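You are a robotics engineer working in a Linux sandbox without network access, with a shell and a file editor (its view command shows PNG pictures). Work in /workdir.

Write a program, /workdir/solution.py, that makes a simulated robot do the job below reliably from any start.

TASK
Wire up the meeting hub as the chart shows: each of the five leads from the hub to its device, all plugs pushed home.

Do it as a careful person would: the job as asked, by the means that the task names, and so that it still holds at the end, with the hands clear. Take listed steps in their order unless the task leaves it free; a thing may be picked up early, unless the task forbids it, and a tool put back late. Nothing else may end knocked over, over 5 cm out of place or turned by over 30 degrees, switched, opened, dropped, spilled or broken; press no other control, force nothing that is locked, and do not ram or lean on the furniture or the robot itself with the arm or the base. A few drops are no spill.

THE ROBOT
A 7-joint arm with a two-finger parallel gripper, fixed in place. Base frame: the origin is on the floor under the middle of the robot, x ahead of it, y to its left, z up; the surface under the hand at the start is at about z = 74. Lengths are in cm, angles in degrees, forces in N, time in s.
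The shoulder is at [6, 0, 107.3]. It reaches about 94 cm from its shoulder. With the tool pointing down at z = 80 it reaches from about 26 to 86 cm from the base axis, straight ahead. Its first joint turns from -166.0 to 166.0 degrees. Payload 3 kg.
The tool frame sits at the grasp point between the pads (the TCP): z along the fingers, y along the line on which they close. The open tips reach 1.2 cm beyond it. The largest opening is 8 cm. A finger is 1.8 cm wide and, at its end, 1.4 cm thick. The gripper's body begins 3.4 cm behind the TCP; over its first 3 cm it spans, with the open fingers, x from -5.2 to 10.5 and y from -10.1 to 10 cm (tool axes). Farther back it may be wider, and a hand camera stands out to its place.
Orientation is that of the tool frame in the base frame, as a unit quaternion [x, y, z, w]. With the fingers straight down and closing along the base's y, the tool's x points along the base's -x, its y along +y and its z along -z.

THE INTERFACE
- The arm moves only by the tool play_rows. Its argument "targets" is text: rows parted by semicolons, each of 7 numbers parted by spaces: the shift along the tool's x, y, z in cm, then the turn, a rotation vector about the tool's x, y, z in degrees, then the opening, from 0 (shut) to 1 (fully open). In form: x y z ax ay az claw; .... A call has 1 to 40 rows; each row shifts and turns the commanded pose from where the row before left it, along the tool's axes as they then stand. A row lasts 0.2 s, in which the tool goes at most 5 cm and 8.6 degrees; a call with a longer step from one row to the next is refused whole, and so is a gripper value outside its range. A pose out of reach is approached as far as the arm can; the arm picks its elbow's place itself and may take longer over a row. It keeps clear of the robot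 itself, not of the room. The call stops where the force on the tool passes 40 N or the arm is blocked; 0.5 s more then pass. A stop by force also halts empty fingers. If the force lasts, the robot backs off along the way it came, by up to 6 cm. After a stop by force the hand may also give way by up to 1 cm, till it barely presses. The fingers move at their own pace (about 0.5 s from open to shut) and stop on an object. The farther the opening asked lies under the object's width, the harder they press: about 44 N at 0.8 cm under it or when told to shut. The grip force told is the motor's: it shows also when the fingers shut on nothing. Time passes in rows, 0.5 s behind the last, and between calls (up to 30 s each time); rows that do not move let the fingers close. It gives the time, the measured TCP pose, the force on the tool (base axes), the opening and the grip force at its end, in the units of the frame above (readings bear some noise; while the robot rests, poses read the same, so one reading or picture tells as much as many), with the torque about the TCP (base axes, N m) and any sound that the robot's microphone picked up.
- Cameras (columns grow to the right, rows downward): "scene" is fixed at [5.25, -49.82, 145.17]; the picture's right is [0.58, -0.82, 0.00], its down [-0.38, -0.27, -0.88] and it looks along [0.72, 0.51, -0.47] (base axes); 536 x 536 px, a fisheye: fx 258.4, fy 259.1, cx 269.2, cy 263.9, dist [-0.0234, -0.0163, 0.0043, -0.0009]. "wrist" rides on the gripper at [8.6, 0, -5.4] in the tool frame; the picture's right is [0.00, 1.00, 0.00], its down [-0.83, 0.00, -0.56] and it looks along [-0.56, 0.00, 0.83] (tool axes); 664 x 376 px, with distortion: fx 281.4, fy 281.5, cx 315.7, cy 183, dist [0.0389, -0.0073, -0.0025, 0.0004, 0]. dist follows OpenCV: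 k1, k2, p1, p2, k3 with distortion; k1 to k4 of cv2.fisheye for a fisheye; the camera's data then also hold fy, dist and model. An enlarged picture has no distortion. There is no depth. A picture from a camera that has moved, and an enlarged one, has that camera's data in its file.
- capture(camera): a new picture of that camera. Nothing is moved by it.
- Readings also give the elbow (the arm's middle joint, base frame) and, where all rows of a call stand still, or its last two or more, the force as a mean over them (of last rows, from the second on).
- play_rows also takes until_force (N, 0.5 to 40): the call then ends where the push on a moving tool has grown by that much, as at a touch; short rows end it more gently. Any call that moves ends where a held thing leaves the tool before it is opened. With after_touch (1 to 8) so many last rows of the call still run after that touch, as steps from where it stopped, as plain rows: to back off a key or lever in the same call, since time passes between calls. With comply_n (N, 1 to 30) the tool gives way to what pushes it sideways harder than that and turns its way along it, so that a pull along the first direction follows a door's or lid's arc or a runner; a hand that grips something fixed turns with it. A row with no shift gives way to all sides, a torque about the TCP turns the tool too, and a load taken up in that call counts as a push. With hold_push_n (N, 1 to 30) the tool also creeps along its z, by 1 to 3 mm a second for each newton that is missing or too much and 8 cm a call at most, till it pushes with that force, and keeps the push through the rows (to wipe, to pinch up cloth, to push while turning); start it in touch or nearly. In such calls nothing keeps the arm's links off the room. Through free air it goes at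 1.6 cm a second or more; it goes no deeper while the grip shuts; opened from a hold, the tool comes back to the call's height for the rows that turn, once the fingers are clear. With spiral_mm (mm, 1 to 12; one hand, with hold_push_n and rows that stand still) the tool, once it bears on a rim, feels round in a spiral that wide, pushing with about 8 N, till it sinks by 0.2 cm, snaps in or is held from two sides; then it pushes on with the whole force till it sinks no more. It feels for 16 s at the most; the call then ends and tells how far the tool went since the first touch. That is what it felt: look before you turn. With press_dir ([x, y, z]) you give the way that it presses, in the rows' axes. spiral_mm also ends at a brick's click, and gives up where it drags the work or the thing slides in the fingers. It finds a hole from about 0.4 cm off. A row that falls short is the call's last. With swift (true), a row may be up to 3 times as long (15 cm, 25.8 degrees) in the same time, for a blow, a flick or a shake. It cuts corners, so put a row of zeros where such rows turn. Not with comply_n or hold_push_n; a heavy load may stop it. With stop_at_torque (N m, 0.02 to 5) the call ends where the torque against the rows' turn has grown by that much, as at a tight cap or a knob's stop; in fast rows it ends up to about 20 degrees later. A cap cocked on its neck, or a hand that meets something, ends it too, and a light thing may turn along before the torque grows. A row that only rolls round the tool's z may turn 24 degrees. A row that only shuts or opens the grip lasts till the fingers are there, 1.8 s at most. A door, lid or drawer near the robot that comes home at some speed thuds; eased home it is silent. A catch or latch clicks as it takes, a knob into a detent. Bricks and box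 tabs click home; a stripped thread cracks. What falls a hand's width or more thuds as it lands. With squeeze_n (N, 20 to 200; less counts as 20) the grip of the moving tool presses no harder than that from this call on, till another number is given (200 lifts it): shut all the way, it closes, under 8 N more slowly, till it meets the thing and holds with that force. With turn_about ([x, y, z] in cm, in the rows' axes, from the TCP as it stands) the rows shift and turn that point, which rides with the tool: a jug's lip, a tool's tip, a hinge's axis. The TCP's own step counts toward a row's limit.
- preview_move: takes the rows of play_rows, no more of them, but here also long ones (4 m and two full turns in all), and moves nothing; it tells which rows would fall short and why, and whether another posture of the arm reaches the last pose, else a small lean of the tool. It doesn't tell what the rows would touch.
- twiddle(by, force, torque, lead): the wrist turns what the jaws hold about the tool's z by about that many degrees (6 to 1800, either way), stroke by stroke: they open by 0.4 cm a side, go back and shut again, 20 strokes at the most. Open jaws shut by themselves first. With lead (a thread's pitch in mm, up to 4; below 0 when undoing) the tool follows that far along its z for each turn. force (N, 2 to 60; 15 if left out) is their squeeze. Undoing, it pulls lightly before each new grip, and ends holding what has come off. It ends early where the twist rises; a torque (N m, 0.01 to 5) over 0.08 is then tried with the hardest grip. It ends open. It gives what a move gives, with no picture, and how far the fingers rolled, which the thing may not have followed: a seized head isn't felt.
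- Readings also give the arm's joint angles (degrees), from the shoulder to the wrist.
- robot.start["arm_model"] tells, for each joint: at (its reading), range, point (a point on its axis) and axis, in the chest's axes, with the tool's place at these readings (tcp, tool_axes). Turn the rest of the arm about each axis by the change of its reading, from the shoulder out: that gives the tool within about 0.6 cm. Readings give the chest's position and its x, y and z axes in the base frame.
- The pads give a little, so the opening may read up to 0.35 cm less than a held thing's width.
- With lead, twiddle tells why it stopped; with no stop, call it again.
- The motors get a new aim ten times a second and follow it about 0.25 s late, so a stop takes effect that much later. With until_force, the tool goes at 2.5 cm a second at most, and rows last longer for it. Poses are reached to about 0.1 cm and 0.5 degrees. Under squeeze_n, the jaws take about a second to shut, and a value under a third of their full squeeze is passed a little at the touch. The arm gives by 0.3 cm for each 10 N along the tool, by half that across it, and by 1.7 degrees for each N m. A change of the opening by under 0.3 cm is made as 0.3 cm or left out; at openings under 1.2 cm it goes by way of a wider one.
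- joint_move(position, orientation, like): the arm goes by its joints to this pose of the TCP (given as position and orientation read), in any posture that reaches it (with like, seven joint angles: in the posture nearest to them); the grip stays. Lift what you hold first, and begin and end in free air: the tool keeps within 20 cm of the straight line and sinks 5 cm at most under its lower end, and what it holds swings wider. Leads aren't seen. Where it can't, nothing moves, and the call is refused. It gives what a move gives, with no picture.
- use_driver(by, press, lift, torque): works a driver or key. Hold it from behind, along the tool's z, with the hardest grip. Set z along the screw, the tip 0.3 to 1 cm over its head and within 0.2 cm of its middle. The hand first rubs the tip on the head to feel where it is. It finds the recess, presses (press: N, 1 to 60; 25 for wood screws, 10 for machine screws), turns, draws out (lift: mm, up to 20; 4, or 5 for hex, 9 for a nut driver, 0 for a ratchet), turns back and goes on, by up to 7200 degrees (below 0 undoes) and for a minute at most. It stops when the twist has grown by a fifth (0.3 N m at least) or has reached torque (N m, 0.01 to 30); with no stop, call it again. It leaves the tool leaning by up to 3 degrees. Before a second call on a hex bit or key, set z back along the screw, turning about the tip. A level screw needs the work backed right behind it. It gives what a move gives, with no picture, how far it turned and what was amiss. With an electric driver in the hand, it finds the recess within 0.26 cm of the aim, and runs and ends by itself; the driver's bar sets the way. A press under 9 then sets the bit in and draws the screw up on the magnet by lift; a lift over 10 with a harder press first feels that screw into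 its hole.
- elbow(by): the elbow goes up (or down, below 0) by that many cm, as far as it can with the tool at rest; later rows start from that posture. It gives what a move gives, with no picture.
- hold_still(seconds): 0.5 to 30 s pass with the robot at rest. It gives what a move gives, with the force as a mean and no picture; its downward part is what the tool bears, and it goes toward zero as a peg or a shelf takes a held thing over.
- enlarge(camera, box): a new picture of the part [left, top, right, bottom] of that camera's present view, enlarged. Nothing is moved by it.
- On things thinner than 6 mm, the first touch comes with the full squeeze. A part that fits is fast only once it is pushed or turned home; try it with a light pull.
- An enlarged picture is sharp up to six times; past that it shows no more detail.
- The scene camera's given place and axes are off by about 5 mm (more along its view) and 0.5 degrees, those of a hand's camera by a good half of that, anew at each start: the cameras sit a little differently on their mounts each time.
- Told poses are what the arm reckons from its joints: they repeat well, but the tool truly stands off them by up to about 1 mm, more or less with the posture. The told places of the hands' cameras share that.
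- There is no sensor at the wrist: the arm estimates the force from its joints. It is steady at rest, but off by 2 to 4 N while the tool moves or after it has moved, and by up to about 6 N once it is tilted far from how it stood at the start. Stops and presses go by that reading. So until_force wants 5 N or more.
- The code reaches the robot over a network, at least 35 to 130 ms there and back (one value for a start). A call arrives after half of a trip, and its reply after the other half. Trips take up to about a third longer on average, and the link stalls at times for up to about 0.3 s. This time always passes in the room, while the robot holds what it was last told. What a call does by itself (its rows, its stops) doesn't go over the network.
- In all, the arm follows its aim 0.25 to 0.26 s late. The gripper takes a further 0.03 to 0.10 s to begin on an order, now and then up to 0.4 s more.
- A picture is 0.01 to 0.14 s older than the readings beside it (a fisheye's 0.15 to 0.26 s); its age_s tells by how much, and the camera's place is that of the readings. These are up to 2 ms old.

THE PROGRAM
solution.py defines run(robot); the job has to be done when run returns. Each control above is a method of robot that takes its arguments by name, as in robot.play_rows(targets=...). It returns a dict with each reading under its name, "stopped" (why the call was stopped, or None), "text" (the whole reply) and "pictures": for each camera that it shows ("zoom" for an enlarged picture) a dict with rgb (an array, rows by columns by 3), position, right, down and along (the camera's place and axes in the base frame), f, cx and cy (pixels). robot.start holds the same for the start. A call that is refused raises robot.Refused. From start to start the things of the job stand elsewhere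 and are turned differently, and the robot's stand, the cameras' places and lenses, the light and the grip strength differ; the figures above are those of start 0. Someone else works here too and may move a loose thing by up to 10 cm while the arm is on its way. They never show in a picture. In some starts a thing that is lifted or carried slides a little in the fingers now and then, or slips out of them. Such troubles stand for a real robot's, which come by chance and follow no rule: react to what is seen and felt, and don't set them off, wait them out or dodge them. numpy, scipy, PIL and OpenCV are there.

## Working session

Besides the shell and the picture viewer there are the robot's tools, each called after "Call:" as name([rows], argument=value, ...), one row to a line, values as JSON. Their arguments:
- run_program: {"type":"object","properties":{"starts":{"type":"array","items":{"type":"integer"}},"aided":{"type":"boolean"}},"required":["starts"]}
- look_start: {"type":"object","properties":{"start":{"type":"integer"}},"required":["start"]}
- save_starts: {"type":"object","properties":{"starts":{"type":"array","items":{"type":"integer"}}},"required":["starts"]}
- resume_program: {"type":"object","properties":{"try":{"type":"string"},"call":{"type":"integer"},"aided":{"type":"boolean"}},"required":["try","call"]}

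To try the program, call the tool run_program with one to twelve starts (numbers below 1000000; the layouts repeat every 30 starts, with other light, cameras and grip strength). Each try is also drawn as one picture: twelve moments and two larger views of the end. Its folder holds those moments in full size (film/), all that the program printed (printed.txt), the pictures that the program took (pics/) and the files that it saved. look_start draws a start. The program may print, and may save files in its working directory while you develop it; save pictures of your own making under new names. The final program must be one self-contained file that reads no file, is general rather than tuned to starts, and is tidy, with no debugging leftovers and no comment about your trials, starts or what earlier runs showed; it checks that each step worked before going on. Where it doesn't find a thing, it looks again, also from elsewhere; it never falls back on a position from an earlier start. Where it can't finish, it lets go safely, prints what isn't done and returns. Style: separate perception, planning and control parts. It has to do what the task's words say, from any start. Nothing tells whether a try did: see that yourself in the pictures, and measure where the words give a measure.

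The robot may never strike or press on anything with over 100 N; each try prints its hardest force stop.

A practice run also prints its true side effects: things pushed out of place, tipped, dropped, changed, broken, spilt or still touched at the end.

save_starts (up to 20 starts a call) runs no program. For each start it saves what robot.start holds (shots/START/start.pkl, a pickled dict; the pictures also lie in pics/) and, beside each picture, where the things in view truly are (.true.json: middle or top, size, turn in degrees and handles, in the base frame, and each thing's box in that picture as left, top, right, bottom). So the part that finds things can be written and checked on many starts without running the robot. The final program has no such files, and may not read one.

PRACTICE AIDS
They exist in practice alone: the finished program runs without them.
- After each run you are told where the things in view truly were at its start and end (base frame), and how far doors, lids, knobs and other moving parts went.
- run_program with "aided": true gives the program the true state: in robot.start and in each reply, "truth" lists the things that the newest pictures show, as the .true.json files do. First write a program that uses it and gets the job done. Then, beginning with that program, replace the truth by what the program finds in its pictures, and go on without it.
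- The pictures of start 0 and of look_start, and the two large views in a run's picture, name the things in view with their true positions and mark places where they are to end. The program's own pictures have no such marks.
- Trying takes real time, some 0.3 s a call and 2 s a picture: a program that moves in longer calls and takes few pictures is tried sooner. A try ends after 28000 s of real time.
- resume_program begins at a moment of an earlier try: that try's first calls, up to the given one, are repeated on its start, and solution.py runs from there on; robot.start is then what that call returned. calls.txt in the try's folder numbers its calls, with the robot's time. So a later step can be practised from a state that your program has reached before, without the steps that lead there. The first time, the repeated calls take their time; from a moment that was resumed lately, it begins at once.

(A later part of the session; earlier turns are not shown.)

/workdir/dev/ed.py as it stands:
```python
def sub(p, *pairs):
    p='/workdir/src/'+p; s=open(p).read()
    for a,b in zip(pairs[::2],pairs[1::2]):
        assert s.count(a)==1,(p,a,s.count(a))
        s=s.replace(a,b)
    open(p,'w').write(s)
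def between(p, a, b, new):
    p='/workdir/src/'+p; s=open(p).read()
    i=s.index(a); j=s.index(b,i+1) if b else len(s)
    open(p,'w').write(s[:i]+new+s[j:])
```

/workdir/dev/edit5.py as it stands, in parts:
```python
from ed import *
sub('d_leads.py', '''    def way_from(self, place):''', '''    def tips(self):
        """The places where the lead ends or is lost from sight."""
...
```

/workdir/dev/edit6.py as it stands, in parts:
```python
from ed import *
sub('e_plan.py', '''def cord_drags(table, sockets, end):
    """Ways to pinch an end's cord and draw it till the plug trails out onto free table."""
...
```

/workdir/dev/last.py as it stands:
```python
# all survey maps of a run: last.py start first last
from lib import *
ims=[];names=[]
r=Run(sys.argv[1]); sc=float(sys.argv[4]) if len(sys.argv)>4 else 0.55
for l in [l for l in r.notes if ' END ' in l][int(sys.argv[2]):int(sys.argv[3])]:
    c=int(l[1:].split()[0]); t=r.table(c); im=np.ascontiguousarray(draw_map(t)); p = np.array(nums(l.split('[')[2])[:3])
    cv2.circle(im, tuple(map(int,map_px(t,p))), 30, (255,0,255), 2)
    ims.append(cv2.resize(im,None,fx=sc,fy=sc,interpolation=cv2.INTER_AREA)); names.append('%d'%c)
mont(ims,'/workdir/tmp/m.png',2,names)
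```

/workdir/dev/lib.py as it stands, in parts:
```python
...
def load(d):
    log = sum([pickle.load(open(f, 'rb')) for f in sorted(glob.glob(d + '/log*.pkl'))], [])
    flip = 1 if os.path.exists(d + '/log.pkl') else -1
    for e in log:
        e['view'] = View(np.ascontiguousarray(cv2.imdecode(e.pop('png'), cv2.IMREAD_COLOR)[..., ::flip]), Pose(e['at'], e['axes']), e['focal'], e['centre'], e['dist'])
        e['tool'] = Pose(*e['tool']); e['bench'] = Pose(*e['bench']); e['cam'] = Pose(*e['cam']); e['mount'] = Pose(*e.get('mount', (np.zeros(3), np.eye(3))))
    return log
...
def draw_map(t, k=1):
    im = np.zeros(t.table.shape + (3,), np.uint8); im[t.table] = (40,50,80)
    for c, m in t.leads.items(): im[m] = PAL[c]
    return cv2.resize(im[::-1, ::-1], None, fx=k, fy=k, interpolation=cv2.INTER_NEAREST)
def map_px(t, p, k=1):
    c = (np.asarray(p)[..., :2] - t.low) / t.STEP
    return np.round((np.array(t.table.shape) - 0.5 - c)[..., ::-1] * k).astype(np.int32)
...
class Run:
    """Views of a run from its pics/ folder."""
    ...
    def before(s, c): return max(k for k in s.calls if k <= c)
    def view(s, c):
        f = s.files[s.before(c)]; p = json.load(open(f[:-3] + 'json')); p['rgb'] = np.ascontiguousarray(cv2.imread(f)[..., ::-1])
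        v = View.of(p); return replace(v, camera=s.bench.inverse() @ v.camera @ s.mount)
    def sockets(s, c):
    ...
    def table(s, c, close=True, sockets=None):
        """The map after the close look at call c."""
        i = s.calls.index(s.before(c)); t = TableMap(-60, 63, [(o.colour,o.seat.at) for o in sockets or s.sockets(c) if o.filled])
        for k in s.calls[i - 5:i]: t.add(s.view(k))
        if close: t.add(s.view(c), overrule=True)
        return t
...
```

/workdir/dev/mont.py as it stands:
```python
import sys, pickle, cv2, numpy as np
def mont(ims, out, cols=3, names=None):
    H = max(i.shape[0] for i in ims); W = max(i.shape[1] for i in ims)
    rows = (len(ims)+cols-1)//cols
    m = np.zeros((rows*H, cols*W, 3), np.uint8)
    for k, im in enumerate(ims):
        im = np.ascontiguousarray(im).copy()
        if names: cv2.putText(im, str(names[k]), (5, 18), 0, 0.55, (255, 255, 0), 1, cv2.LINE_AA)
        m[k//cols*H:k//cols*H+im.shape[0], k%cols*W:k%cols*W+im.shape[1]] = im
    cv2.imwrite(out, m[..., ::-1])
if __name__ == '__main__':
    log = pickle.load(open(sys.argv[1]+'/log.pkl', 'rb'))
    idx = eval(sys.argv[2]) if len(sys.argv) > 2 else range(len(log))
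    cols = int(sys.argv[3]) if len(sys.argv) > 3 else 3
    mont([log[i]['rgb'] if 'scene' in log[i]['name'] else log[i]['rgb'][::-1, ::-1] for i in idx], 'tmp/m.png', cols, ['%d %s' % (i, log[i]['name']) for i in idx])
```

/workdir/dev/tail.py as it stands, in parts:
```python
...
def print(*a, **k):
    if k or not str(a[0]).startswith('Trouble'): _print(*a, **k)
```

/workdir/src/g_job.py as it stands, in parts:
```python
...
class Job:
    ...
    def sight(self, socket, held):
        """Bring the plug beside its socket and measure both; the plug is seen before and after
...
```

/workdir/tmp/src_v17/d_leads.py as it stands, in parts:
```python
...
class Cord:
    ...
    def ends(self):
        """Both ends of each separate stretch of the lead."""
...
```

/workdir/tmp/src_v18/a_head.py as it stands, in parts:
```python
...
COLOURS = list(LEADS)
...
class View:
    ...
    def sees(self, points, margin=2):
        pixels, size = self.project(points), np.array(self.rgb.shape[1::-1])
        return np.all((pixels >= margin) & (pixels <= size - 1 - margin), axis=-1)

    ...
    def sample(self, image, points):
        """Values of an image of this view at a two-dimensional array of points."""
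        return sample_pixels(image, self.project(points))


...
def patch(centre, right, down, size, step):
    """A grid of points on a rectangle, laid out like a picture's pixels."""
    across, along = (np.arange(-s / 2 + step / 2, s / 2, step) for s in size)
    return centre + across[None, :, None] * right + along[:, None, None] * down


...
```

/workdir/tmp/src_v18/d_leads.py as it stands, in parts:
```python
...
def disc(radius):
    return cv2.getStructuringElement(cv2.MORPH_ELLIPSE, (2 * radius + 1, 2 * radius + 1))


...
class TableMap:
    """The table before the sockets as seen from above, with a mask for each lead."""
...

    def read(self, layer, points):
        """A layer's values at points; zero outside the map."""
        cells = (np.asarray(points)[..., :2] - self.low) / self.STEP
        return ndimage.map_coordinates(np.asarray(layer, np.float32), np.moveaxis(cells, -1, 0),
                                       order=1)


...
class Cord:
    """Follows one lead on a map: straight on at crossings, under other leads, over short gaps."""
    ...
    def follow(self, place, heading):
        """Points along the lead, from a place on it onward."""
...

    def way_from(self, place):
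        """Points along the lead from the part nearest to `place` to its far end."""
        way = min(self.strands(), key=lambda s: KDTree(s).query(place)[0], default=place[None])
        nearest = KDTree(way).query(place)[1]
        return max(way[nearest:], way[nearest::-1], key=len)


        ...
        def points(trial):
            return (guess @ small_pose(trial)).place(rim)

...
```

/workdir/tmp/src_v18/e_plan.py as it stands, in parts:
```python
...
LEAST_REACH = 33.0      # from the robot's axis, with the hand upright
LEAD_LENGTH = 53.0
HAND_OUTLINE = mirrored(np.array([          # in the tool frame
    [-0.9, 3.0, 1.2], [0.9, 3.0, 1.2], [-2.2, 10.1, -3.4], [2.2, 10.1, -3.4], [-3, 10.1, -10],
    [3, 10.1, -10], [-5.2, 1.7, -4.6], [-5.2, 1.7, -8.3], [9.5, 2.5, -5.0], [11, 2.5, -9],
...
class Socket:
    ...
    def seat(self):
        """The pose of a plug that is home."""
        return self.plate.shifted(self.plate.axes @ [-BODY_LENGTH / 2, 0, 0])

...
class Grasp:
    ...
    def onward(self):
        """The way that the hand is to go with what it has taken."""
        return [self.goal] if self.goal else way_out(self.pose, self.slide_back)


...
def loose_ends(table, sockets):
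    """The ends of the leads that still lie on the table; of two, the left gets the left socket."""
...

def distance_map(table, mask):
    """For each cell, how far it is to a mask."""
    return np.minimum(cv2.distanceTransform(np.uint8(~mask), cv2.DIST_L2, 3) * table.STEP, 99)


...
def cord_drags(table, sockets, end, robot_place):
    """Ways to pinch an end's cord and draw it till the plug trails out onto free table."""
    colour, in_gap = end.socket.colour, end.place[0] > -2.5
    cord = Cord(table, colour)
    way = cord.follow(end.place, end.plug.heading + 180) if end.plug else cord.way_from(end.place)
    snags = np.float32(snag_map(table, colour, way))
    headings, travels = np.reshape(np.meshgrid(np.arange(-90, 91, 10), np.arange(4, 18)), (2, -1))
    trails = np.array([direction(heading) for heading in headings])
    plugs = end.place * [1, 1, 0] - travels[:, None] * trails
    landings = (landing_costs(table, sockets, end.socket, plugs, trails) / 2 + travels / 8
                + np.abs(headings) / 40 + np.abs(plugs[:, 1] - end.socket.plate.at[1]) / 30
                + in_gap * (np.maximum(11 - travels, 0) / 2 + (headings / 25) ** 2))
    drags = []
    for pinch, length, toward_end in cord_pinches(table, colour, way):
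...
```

View /workdir/tmp/m.png

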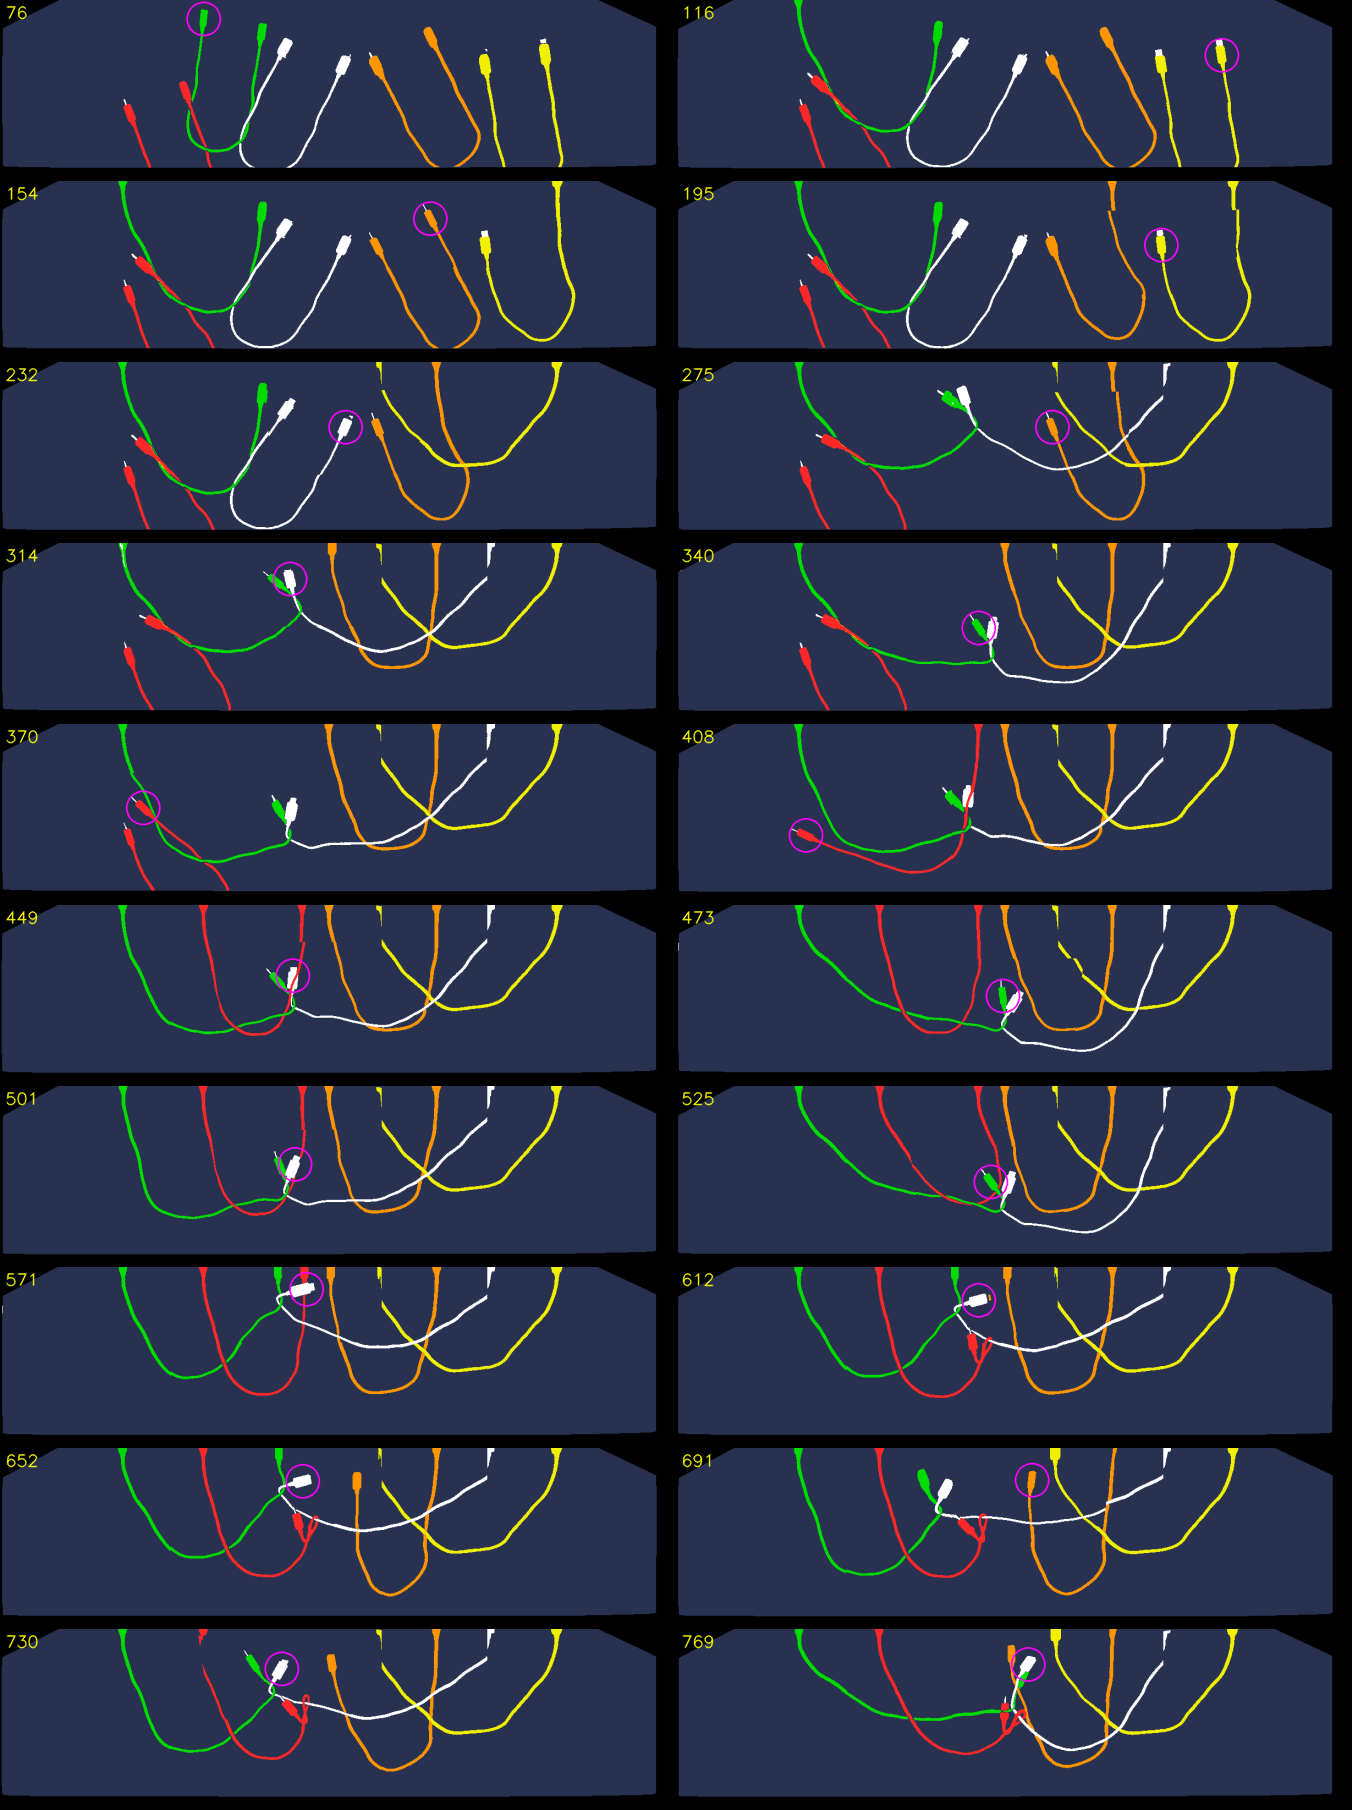

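```bash
cd /workdir/dev && cat > z2.py <<'E'
# z2.py "start:call:x:y ..." size : best survey view of a place
from lib import *
ims=[];names=[]; size=float(sys.argv[2])
for part in sys.argv[1].split():
    s,c,x,y=part.split(':'); r=Run(s); p=np.array([float(x),float(y),0.4]); i=r.calls.index(r.before(int(c)))
    vs=[r.view(k) for k in r.calls[i-5:i+1]]
    v=vs[-1] if vs[-1].sees(p,40) else min(vs[:-1],key=lambda v:abs(v.camera.at[1]-p[1]))
    im=v.sample(v.rgb,patch(p,-Y,-X,(size,size),size/400)); ims.append(np.uint8(np.clip(im*1.3,0,255))); names.append('%s@%s'%(s,c))
mont(ims,'/workdir/tmp/m.png',4,names)
E
timeout 200 python z2.py "275:76:-18:19 275:232:-17:17 275:275:-9:11 275:314:-9:11 275:340:-17:8 275:370:-18:11 275:525:-19:5 275:571:-6:10" 22
```

```text
(no output)
```

View /workdir/tmp/m.png

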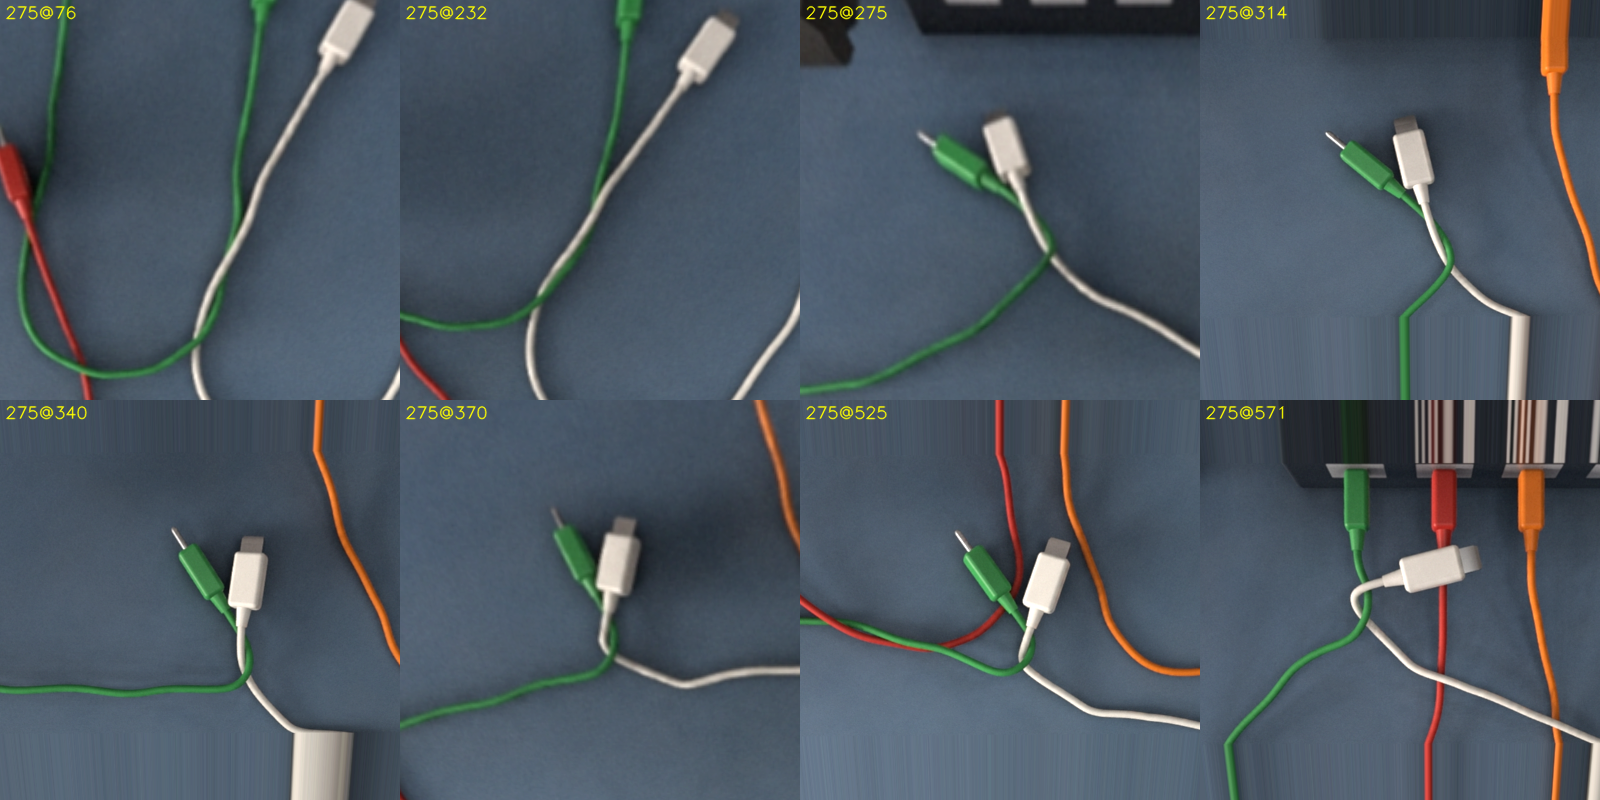

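```bash
cd /workdir/dev && timeout 300 python last.py 272 0 18 0.55
```

```text
(no output)
```

View /workdir/tmp/m.png

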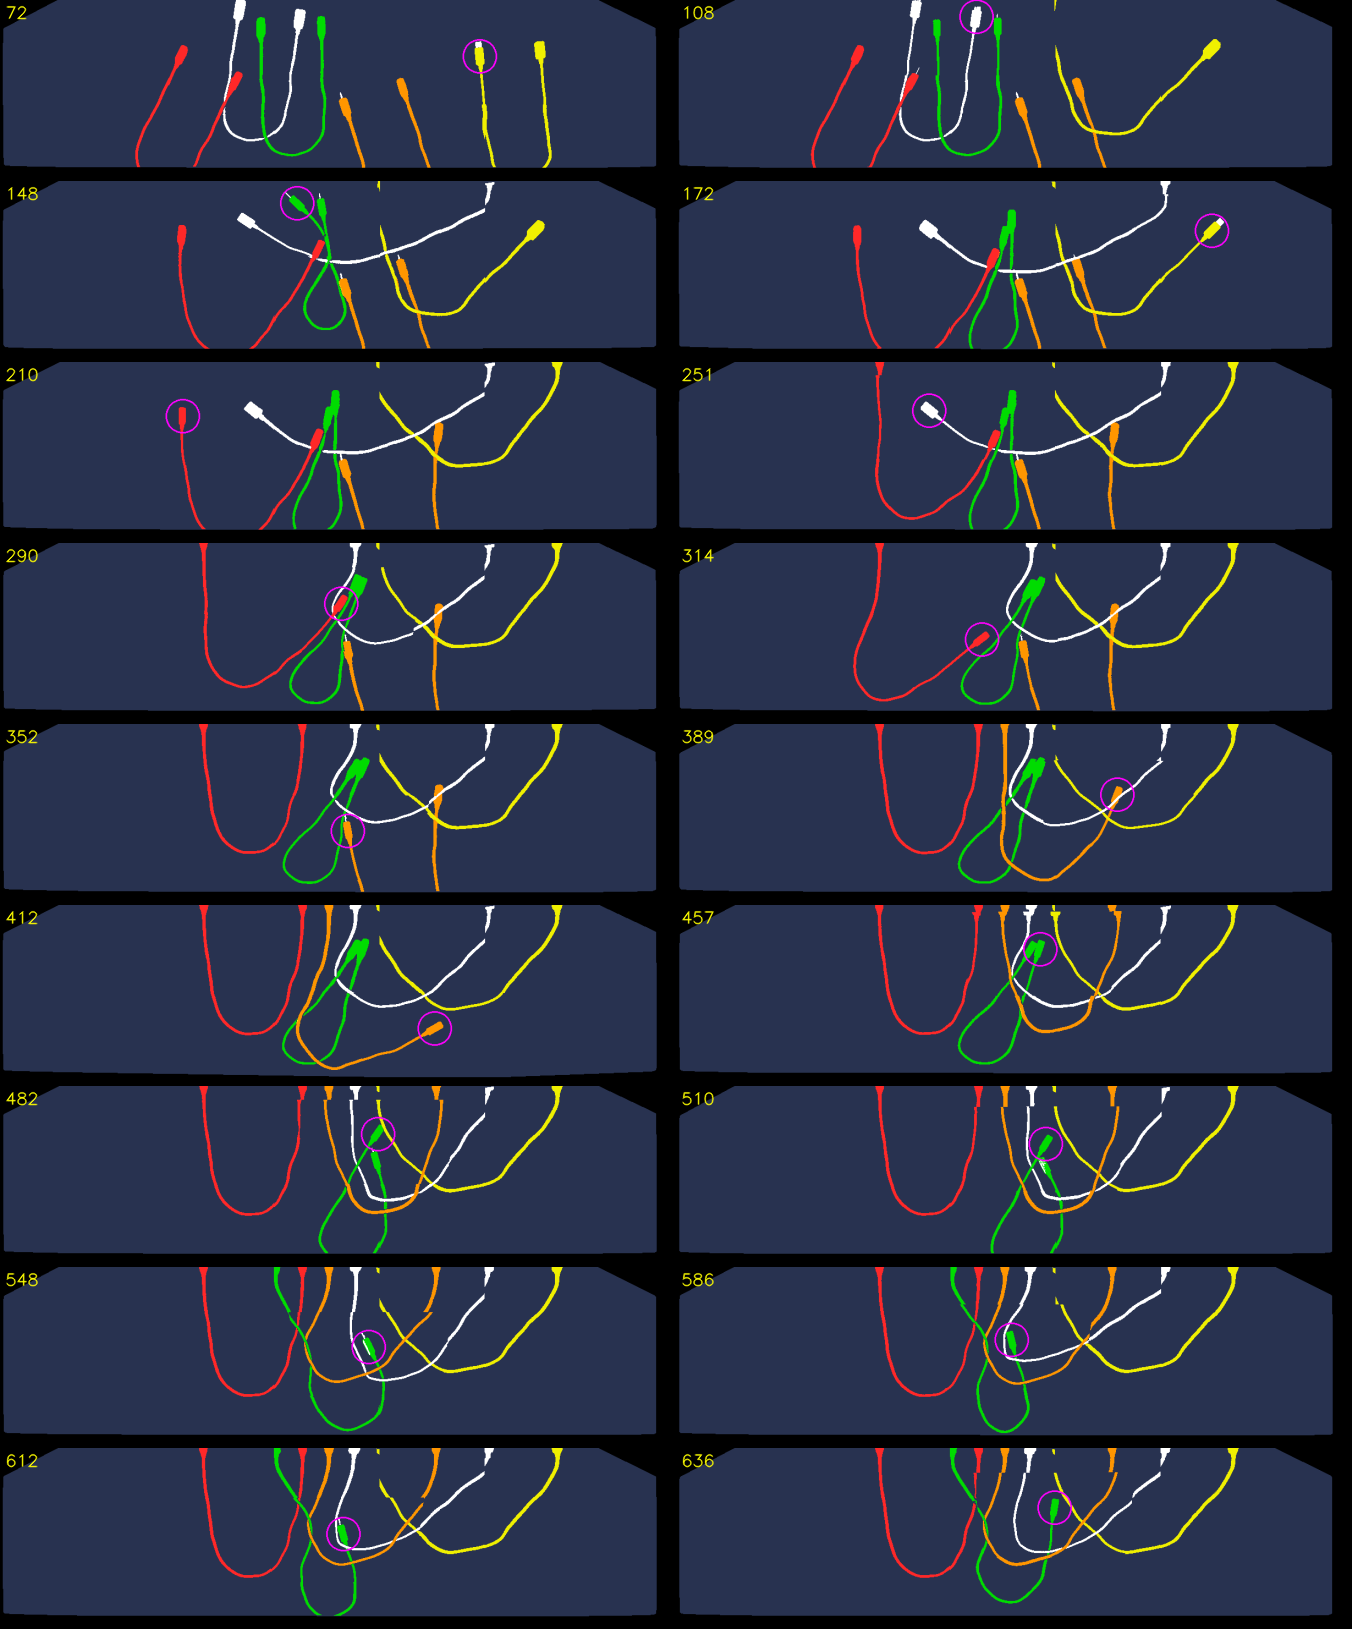

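```bash
cd /workdir/dev && timeout 100 python - <<'E'
from ed import *
sub('d_leads.py','''    def read(self, layer, points):''','''    def uppermost(self, colours, place):
        """Of two leads that cross at a place, the one on top: it is seen there in one piece."""
        around = patch(place, X, Y, (1.7, 1.7), self.STEP)

        def largest_piece(colour):
            mask = np.uint8(self.read(self.leads[colour], around) > 0.5) & disc(8)
            return cv2.connectedComponentsWithStats(mask)[2][1:, cv2.CC_STAT_AREA].max(initial=0)

        return max(colours, key=largest_piece)

    def read(self, layer, points):''',
'''    def way_from(self, place):
        """Points along the lead from the part nearest to `place` to its far end."""
''','''    def way_from(self, place, plug=None):
        """Points along the lead from a plug, or from the part nearest to `place`, onward."""
        if plug:
            return self.follow(place, plug.heading + 180)
''')
sub('e_plan.py','''    cord = Cord(table, colour)
    way = cord.follow(end.place, end.plug.heading + 180) if end.plug else cord.way_from(end.place)
''','''    way = Cord(table, colour).way_from(end.place, end.plug)
''',
'''def distance_map(table, mask):''','''def crossings(line, other):
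    """The places where two lines of points cross, and from which side at each: 1 or -1."""
    def cross(a, b):
        return a[..., 0] * b[..., 1] - a[..., 1] * b[..., 0]

    steps, other_steps = np.diff(line, axis=0)[:, None], np.diff(other, axis=0)
    apart, side = other[:-1] - line[:-1, None], cross(steps, other_steps) + 1e-12
    shares = np.array([cross(apart, other_steps), cross(apart, steps)]) / side
    i, j = np.nonzero(np.all((shares >= 0) & (shares < 1), axis=0))
    return line[i] + shares[0, i, j, None] * steps[i, 0], np.sign(side[i, j])


@dataclass(frozen=True)
class Course:
    """Where a lead runs, from the end for its left socket to the end for its right one."""
    points: np.ndarray
    sockets: list
    empty: list

    @staticmethod
    def traced(table, sockets, ends):
        """Half of a lead from each end; None if an end is not in sight."""
        loose = {end.socket: (end.place, end.plug) for end in ends}
        if not all(s.filled or s in loose for s in sockets):
            return None
        cord, count = Cord(table, sockets[0].colour), int(LEAD_LENGTH / (2 * Cord.STRIDE))
        left, right = (cord.way_from(*loose.get(s, (s.seat.at, s.seat))) for s in sockets)
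        left = left[:max(count // 2, count - len(right))]
        return Course(np.vstack([left, right[max(count - len(left), 0)::-1]]), sockets,
                      [s for s in sockets if not s.filled])

    @property
    def middle(self):
        return np.mean([socket.plate.at[1] for socket in self.sockets])

    def plugged(self, socket):
        """With one more end plugged in, a lead lies in half an ellipse between its ends."""
        first, last = (socket.seat.at if s is socket else place
                       for s, place in zip(self.sockets, self.points[[0, -1]]))
        half = (last - first) / 2
        depth = np.sqrt(max(2 * (LEAD_LENGTH / np.pi) ** 2 - half @ half, 60)) + 1
        angles = np.linspace(0, np.pi, 13)[:, None]
        return Course(first + half * (1 - np.cos(angles)) - depth * np.sin(angles) * X,
                      self.sockets, [s for s in self.empty if s is not socket])


def hook_cost(course, other, under):
    """What it costs, in the best order of plugging, that two leads may end hooked round each
    other; the farther apart they belong, the tauter that makes them.

    `under` counts the first one's passes under the other, those from one side against those from
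    the other. They stay when it is moved, and all crossings that it makes then are on top.
    """
    over = crossings(course.points, other.points)[1].sum() - under
    moves = ([(course.plugged(s), other, under) for s in course.empty]
             + [(other.plugged(s), course, -over) for s in other.empty])
    if not moves:
        return max(-over * under, 0) * (1.5 + ((course.middle - other.middle) / 20) ** 4)
    cost = np.inf
    if (over or under) and all(any(s.on_hub for s in lead.empty)
                               for lead, on_top in ((course, over), (other, under)) if on_top):
        cost = UNCROSSING_COST * (abs(over) + abs(under))
    for move in moves:
        cost = cost and min(cost, hook_cost(*move))
    return cost


class Tangle:
    """How the leads lie over one another."""

    def __init__(self, table, sockets, ends):
        courses = {colour: Course.traced(table, [s for s in sockets if s.colour == colour], ends)
                   for colour in COLOURS}
        self.courses = {colour: course for colour, course in courses.items() if course}
        self.passes = []        # (the lead below, the lead on top, from which side, where)
        for pair in combinations(self.courses, 2):
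            for place, side in zip(*crossings(*(self.courses[c].points for c in pair))):
                self.passes.append((*pair, side, place) if table.uppermost(pair, place) == pair[1]
                                   else (*pair[::-1], -side, place))

    def under(self, *pair):
        return sum(side for *colours, side, _ in self.passes if tuple(colours) == pair)

    def outlook(self, course):
        """The cost of the hooks to come if a lead is moved to this course."""
        colour = course.sockets[0].colour
        return sum(hook_cost(course, other, self.under(colour, name))
                   for name, other in self.courses.items() if name != colour)


def distance_map(table, mask):''',
'''LEAD_LENGTH = 53.0
''','''LEAD_LENGTH = 53.0
UNCROSSING_COST = 7.0   # of lifting a plug over another lead, as planned ahead
''')
E
cat > cache.py <<'E'
# cache survey maps of runs: cache.py 018 020
from lib import *
from multiprocessing import Pool
def pack(t): return dict(leads={c:np.packbits(m) for c,m in t.leads.items()},table=np.packbits(t.table),hanging=np.packbits(t.hanging),bare=np.packbits(t.bare))
def unpack(d,sockets):
    t=TableMap(-60,63,[(o.colour,o.seat.at) for o in sockets if o.filled]); sh=t.table.shape
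    u=lambda b:np.unpackbits(b)[:sh[0]*sh[1]].reshape(sh).astype(bool)
    t.leads={c:u(b) for c,b in d['leads'].items()}; t.table=u(d['table']); t.hanging=u(d['hanging']); t.bare=u(d['bare']); return t
def do(d):
    if os.path.exists(d+'/maps.pkl') or 'END' not in open(d+'/notes.txt').read(): return
    r=Run(d); out={}
    for l in [l for l in r.notes if ' END ' in l]:
        c=int(l[1:].split()[0]); out[c]=pack(r.table(c,False))
    pickle.dump(out,open(d+'/maps.pkl','wb'))
def rounds(s):
    r=Run(s)
    for c,d in pickle.load(open(r.d+'/maps.pkl','rb')).items():
        so=r.sockets(c); yield r,c,so,unpack(d,so)
if __name__=='__main__':
    cv2.setNumThreads(1)
    with Pool(6) as p: p.map(do,sum([sorted(glob.glob('/workdir/runs/%s_*'%a)) for a in sys.argv[1:]],[]),1)
E
nproc; time timeout 550 python cache.py 018 020
```

```text
2
real	3m41.953s
user	6m33.512s
sys	0m34.010s
```

```bash
cd /workdir/dev && cat > t20.py <<'E'
# t20.py "start:round,round ..." scale : courses and crossings
from cache import *
ims=[];names=[]; sc=float(sys.argv[2])
def draw_tangle(t,tg):
    im=np.ascontiguousarray(draw_map(t))
    for c,co in tg.courses.items(): cv2.polylines(im,[map_px(t,co.points)],False,(0,0,255),1)
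    for lo,hi,side,p in tg.passes: cv2.circle(im,tuple(map(int,map_px(t,p))),13,PAL[hi],2)
    return im
if __name__=='__main__':
  for part in sys.argv[1].split():
    s,ks=part.split(':'); ks=list(map(int,ks.split(',')))
    for k,(r,c,so,t) in enumerate(rounds(s)):
        if k>max(ks): break
        if k in ks:
            ends=loose_ends(t,so); tg=Tangle(t,so,ends)
            print(s,k,c,' '.join('%s<%s%+d'%(a[0],b[0],sd) for a,b,sd,p in tg.passes),'|',' '.join('%s %.1f'%(n[0],tg.outlook(co)) for n,co in tg.courses.items() if tg.outlook(co)),'|',
              ' '.join('%s%s %.1f'%(e.socket.colour[0],'DH'[e.socket.on_hub],d) for e in ends if e.socket.colour in tg.courses for co in [tg.courses[e.socket.colour]] for d in [tg.outlook(co.plugged(e.socket))-tg.outlook(co)] if d))
            ims.append(cv2.resize(draw_tangle(t,tg)[:,150:1080],None,fx=sc,fy=sc,interpolation=cv2.INTER_AREA)); names.append('%s@%d'%(s,c))
  mont(ims,'/workdir/tmp/m.png',int(1700/(930*sc)),names)
E
time timeout 500 python t20.py "$(ls ../runs | grep '^018\|^020' | grep -v 252 | sed 's/.*start//; s/$/:0/' | tr '\n' ' ')" 0.6
```

```text
240 0 62 w<g+1 | g 7.0 w 7.0 | gD 3.1 gH 11.0 wH 11.0
241 0 62 r<g-1 y<o+1 |  | rH 10.1 oH 3.0 gD 3.1
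242 0 58 w<r+1 w<g-1 |  | rH 3.1 wD 7.0
248 0 66 o<y-1 w<g+1 w<g-1 |  | oH 3.0 gD 3.1
254 0 66 o<w+1 |  | 
257 0 58 y<o+1 |  | oH 3.0 gD 3.1 yH 3.7
259 0 66 g<r+1 g<r-1 w<g+1 | g 7.0 w 7.0 | gD 3.1 gH 11.0 wH 11.0 wD 7.0
260 0 66 r<g-1 w<r+1 w<r-1 w<g+1 |  | oH 3.0 wH 18.0 wD 14.0
262 0 58 r<g-1 |  | rD 3.1 rH 7.0 oH 3.0
263 0 70 r<g-1 r<g-1 g<r-1 w<o+1 w<y-1 y<w-1 | r 3.1 g 3.1 | rD 6.2 yH 3.0
268 0 59 g<r+1 g<r-1 g<r+1 y<o+1 y<o-1 o<y-1 |  | rH 7.0 oH 3.0
272 0 72 w<r+1 w<g-1 |  | rH 3.1 wD 7.0
273 0 73 g<w-1 |  | oH 3.0 gH 18.0
274 0 79 g<r+1 o<w+1 o<y-1 |  | 
275 0 76 r<g-1 g<r-1 w<g+1 g<w+1 | r 3.1 g 17.1 w 14.0 | rH 7.0 oH 3.0 gD 6.2 gH 4.0 wH 4.0
276 0 73 o<w+1 o<w-1 |  | oD 3.0
277 0 76 r<g-1 o<w+1 |  | rD 3.1 rH 7.0
279 0 83 g<r+1 o<w+1 |  | 
280 0 77 r<g-1 r<g+1 o<y-1 |  | oH 3.0 gD 3.1
281 0 72 o<y-1 o<y+1 |  | oH 3.0 gD 3.1
282 0 74 o<w+1 |  | rH 7.0 gD 3.1
283 0 73 y<o+1 w<g+1 |  | rH 10.1 oH 3.0 wH 18.0 yH 3.7
285 0 76 o<g-1 o<g+1 w<o-1 w<g+1 | o 3.0 w 3.0 | wH 18.0
real	0m12.352s
user	0m12.149s
sys	0m0.202s
```

View /workdir/tmp/m.png

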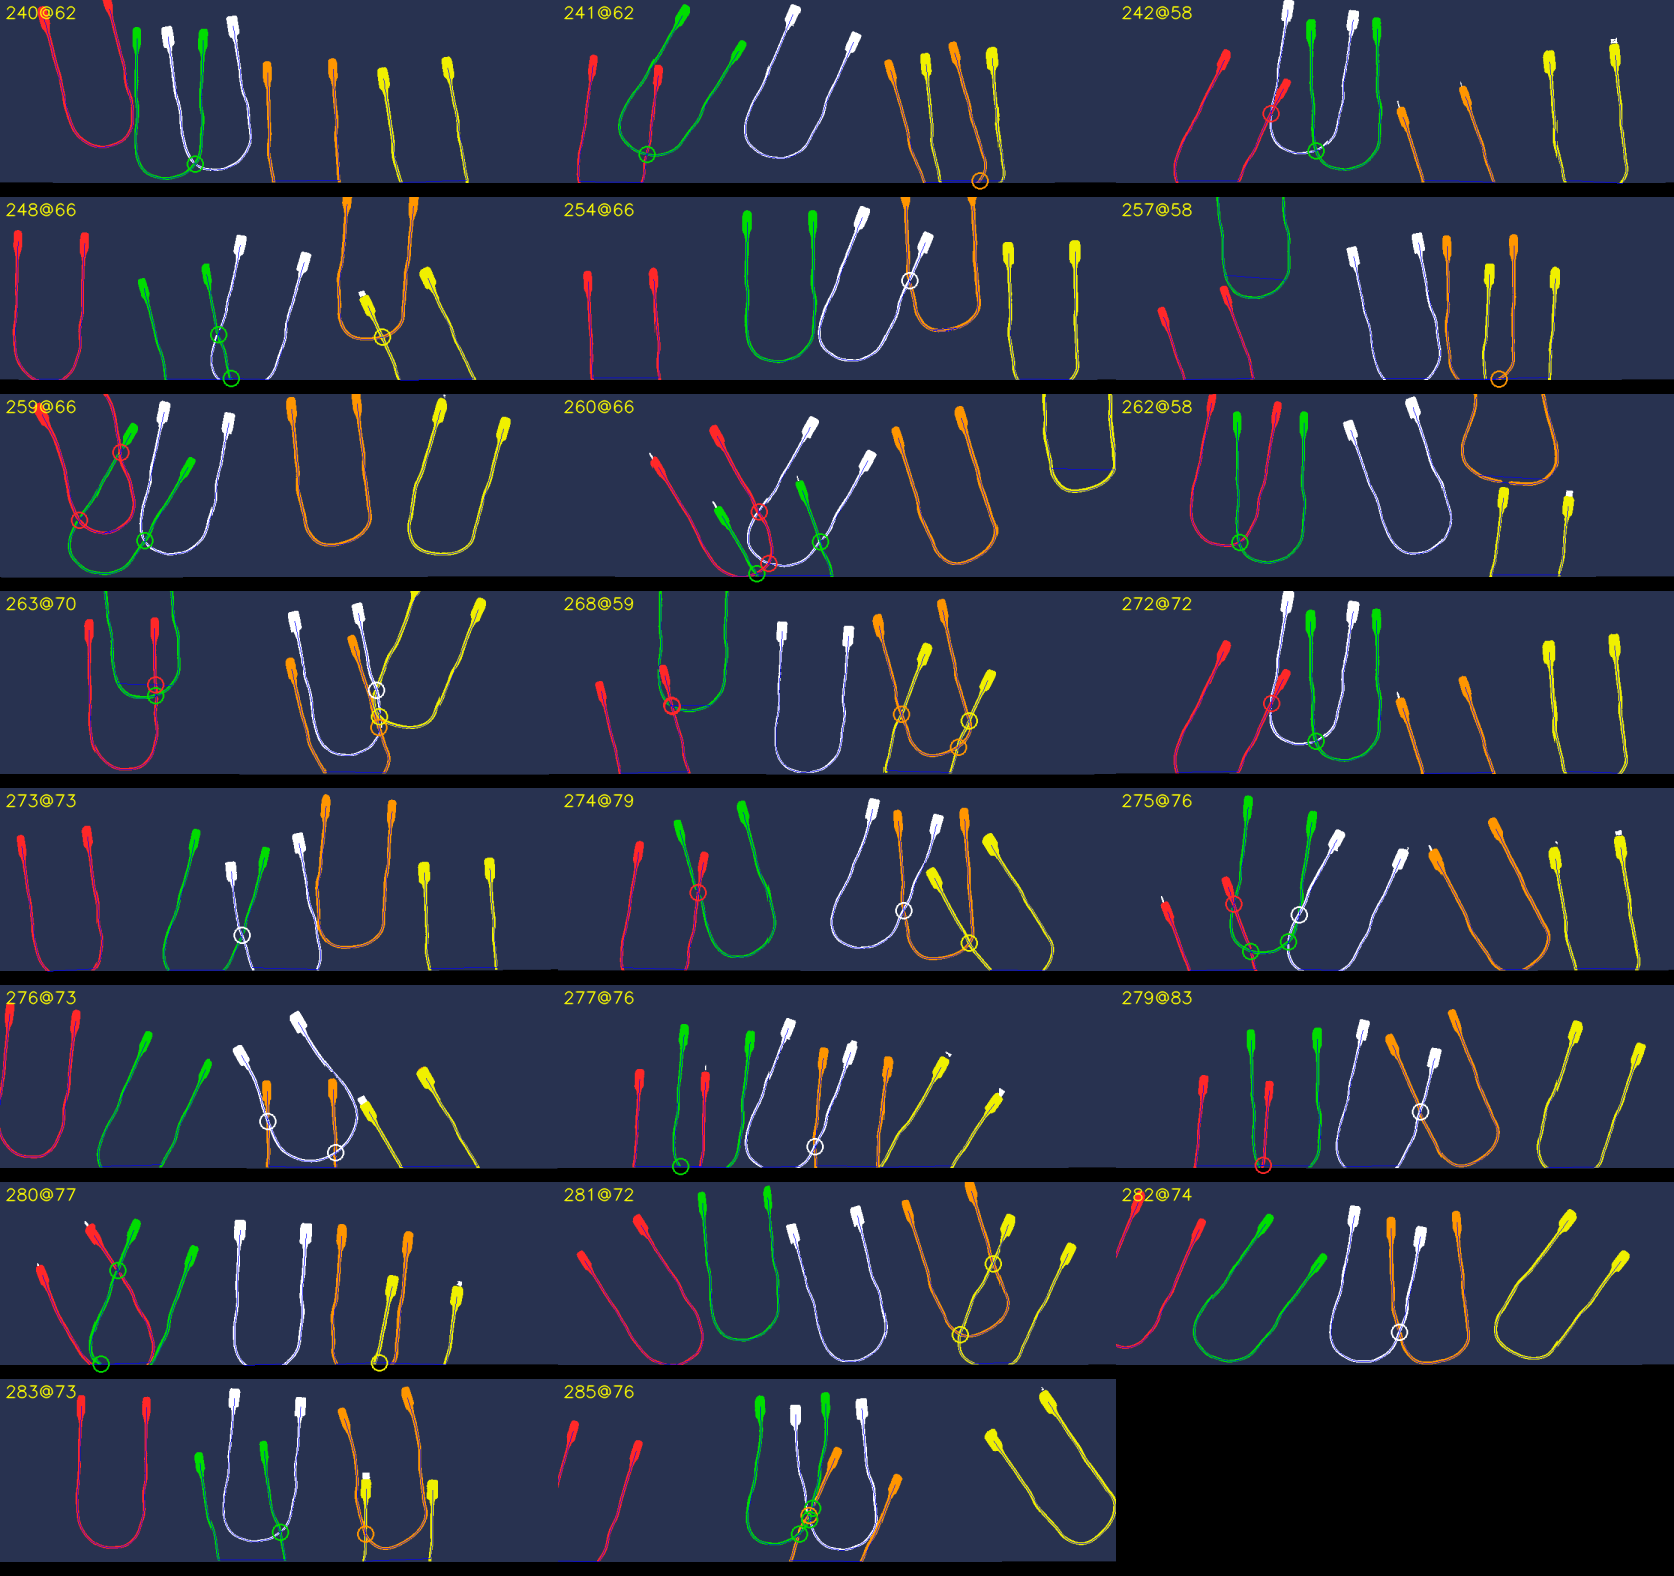

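```bash
cd /workdir/dev && timeout 100 python - <<'E'
from ed import *
sub('e_plan.py','''        left = left[:max(count // 2, count - len(right))]
        return Course(np.vstack([left, right[max(count - len(left), 0)::-1]]), sockets,
                      [s for s in sockets if not s.filled])
''','''        i, j = np.indices((len(left), len(right))).reshape(2, -1)
        join = np.argmin(np.linalg.norm(left[i] - right[j], axis=1) + np.abs(i + j - count) / 20
                         + np.abs(i - j) / 200)
        return Course(np.vstack([left[:i[join] + 1], right[j[join]::-1]]), sockets,
                      [s for s in sockets if not s.filled])
''','"""Half of a lead from each end; None if an end is not in sight."""','"""A lead followed from both ends till the ways meet; None if an end is not in sight."""')
E
time timeout 500 python t20.py "240:1,2,3,4,5,6 259:1,2,3,4,5,6 283:1,2,5,6,8,9,10 285:1,2,6,7,8,9,10" 0.45
```

```text
240 1 99 w<g+1 | g 7.0 w 7.0 | gD 3.1 gH 11.0 wH 11.0
240 2 140 o<w+1 o<w-1 w<g+1 | g 7.0 w 7.0 | rH 7.0 gD 3.1 gH 11.0 wH 11.0
240 3 166 o<w+1 o<w-1 w<g+1 | g 7.0 w 7.0 | rH 7.0 gD 3.1 gH 11.0 wH 11.0
240 4 207 o<w+1 o<w-1 w<g+1 | g 18.0 w 18.0 | rH 7.0 gD 3.1
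240 5 245 g<r+1 g<r-1 w<r+1 o<w+1 o<w-1 w<g+1 | r 7.0 g 18.0 w 25.0 | 
240 6 272 g<r+1 g<r-1 w<r+1 o<w+1 o<w-1 w<g+1 | r 7.0 g 18.0 w 25.0 | 
259 1 93 g<r+1 g<r-1 w<g+1 | g 7.0 w 7.0 | gD 3.1 gH 11.0 wH 11.0 wD 7.0
259 2 134 g<r+1 g<r-1 w<g+1 | g 7.0 w 7.0 | gD 3.1 gH 11.0 wH 11.0 wD 7.0
259 3 175 g<r+1 g<r-1 o<y-1 w<g+1 | g 7.0 w 7.0 | gD 3.1 gH 11.0 wH 11.0 wD 7.0
259 4 218 g<r+1 g<r-1 o<w+1 o<w-1 o<y-1 w<g+1 y<w+1 | g 7.0 w 7.0 | rH 7.0 gH 11.0 wH 11.0
259 5 259 g<r+1 g<r-1 o<w+1 o<w-1 o<y-1 w<g+1 y<w+1 | g 7.0 w 7.0 | rH 7.0 gH 11.0 wH 11.0
259 6 285 g<r+1 g<r-1 o<w+1 o<w-1 o<y-1 w<g+1 y<w+1 | g 7.0 w 7.0 | rH 7.0 gH 11.0 wH 11.0
283 1 113 o<w+1 o<w-1 y<o+1 w<g+1 |  | rH 10.1 wH 18.0 yH 3.7
283 2 150 r<g+1 r<g-1 o<w+1 o<w-1 y<o+1 w<g+1 |  | rH 7.0 oH 8.8 wH 18.0 yH 3.7
283 5 272 r<g+1 r<g-1 o<w+1 o<w-1 y<o+1 w<g+1 y<w+1 |  | oH 8.8 yH 3.7
283 6 312 r<g+1 r<g-1 g<o-1 w<o+1 o<w+1 o<w-1 y<o+1 w<g+1 w<y-1 | o 8.8 g 8.8 | 
283 8 392 r<g+1 r<g-1 g<o-1 w<o+1 o<w+1 o<w-1 y<o+1 w<g+1 w<y-1 | o 8.8 g 8.8 | 
283 9 424 r<g+1 r<g-1 g<o-1 w<o+1 y<w+1 | o 8.8 g 8.8 | 
283 10 461 r<g+1 r<g-1 g<o-1 w<o+1 o<y-1 y<w+1 | o 8.8 g 8.8 | 
285 1 117 r<g-1 w<o-1 w<g+1 | o 3.0 w 3.0 | gH 3.1 wH 18.0
285 2 151 r<g-1 w<o-1 | r 3.1 o 3.0 g 3.1 w 3.0 | 
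285 6 306 r<g-1 w<o-1 | r 3.1 o 3.0 g 3.1 w 3.0 | 
285 7 345 r<g-1 w<o-1 o<w-1 y<w+1 | r 3.1 o 3.0 g 3.1 w 3.0 | 
285 8 384 r<g-1 w<o-1 o<w-1 y<w+1 | r 3.1 o 3.0 g 3.1 w 3.0 | 
285 9 421 r<g-1 w<o-1 o<w-1 o<y-1 y<w+1 | r 3.1 o 3.0 g 3.1 w 3.0 | 
285 10 448 r<g-1 o<w-1 o<y-1 y<w+1 | r 3.1 g 3.1 | 
real	0m12.802s
user	0m12.220s
sys	0m0.273s
```

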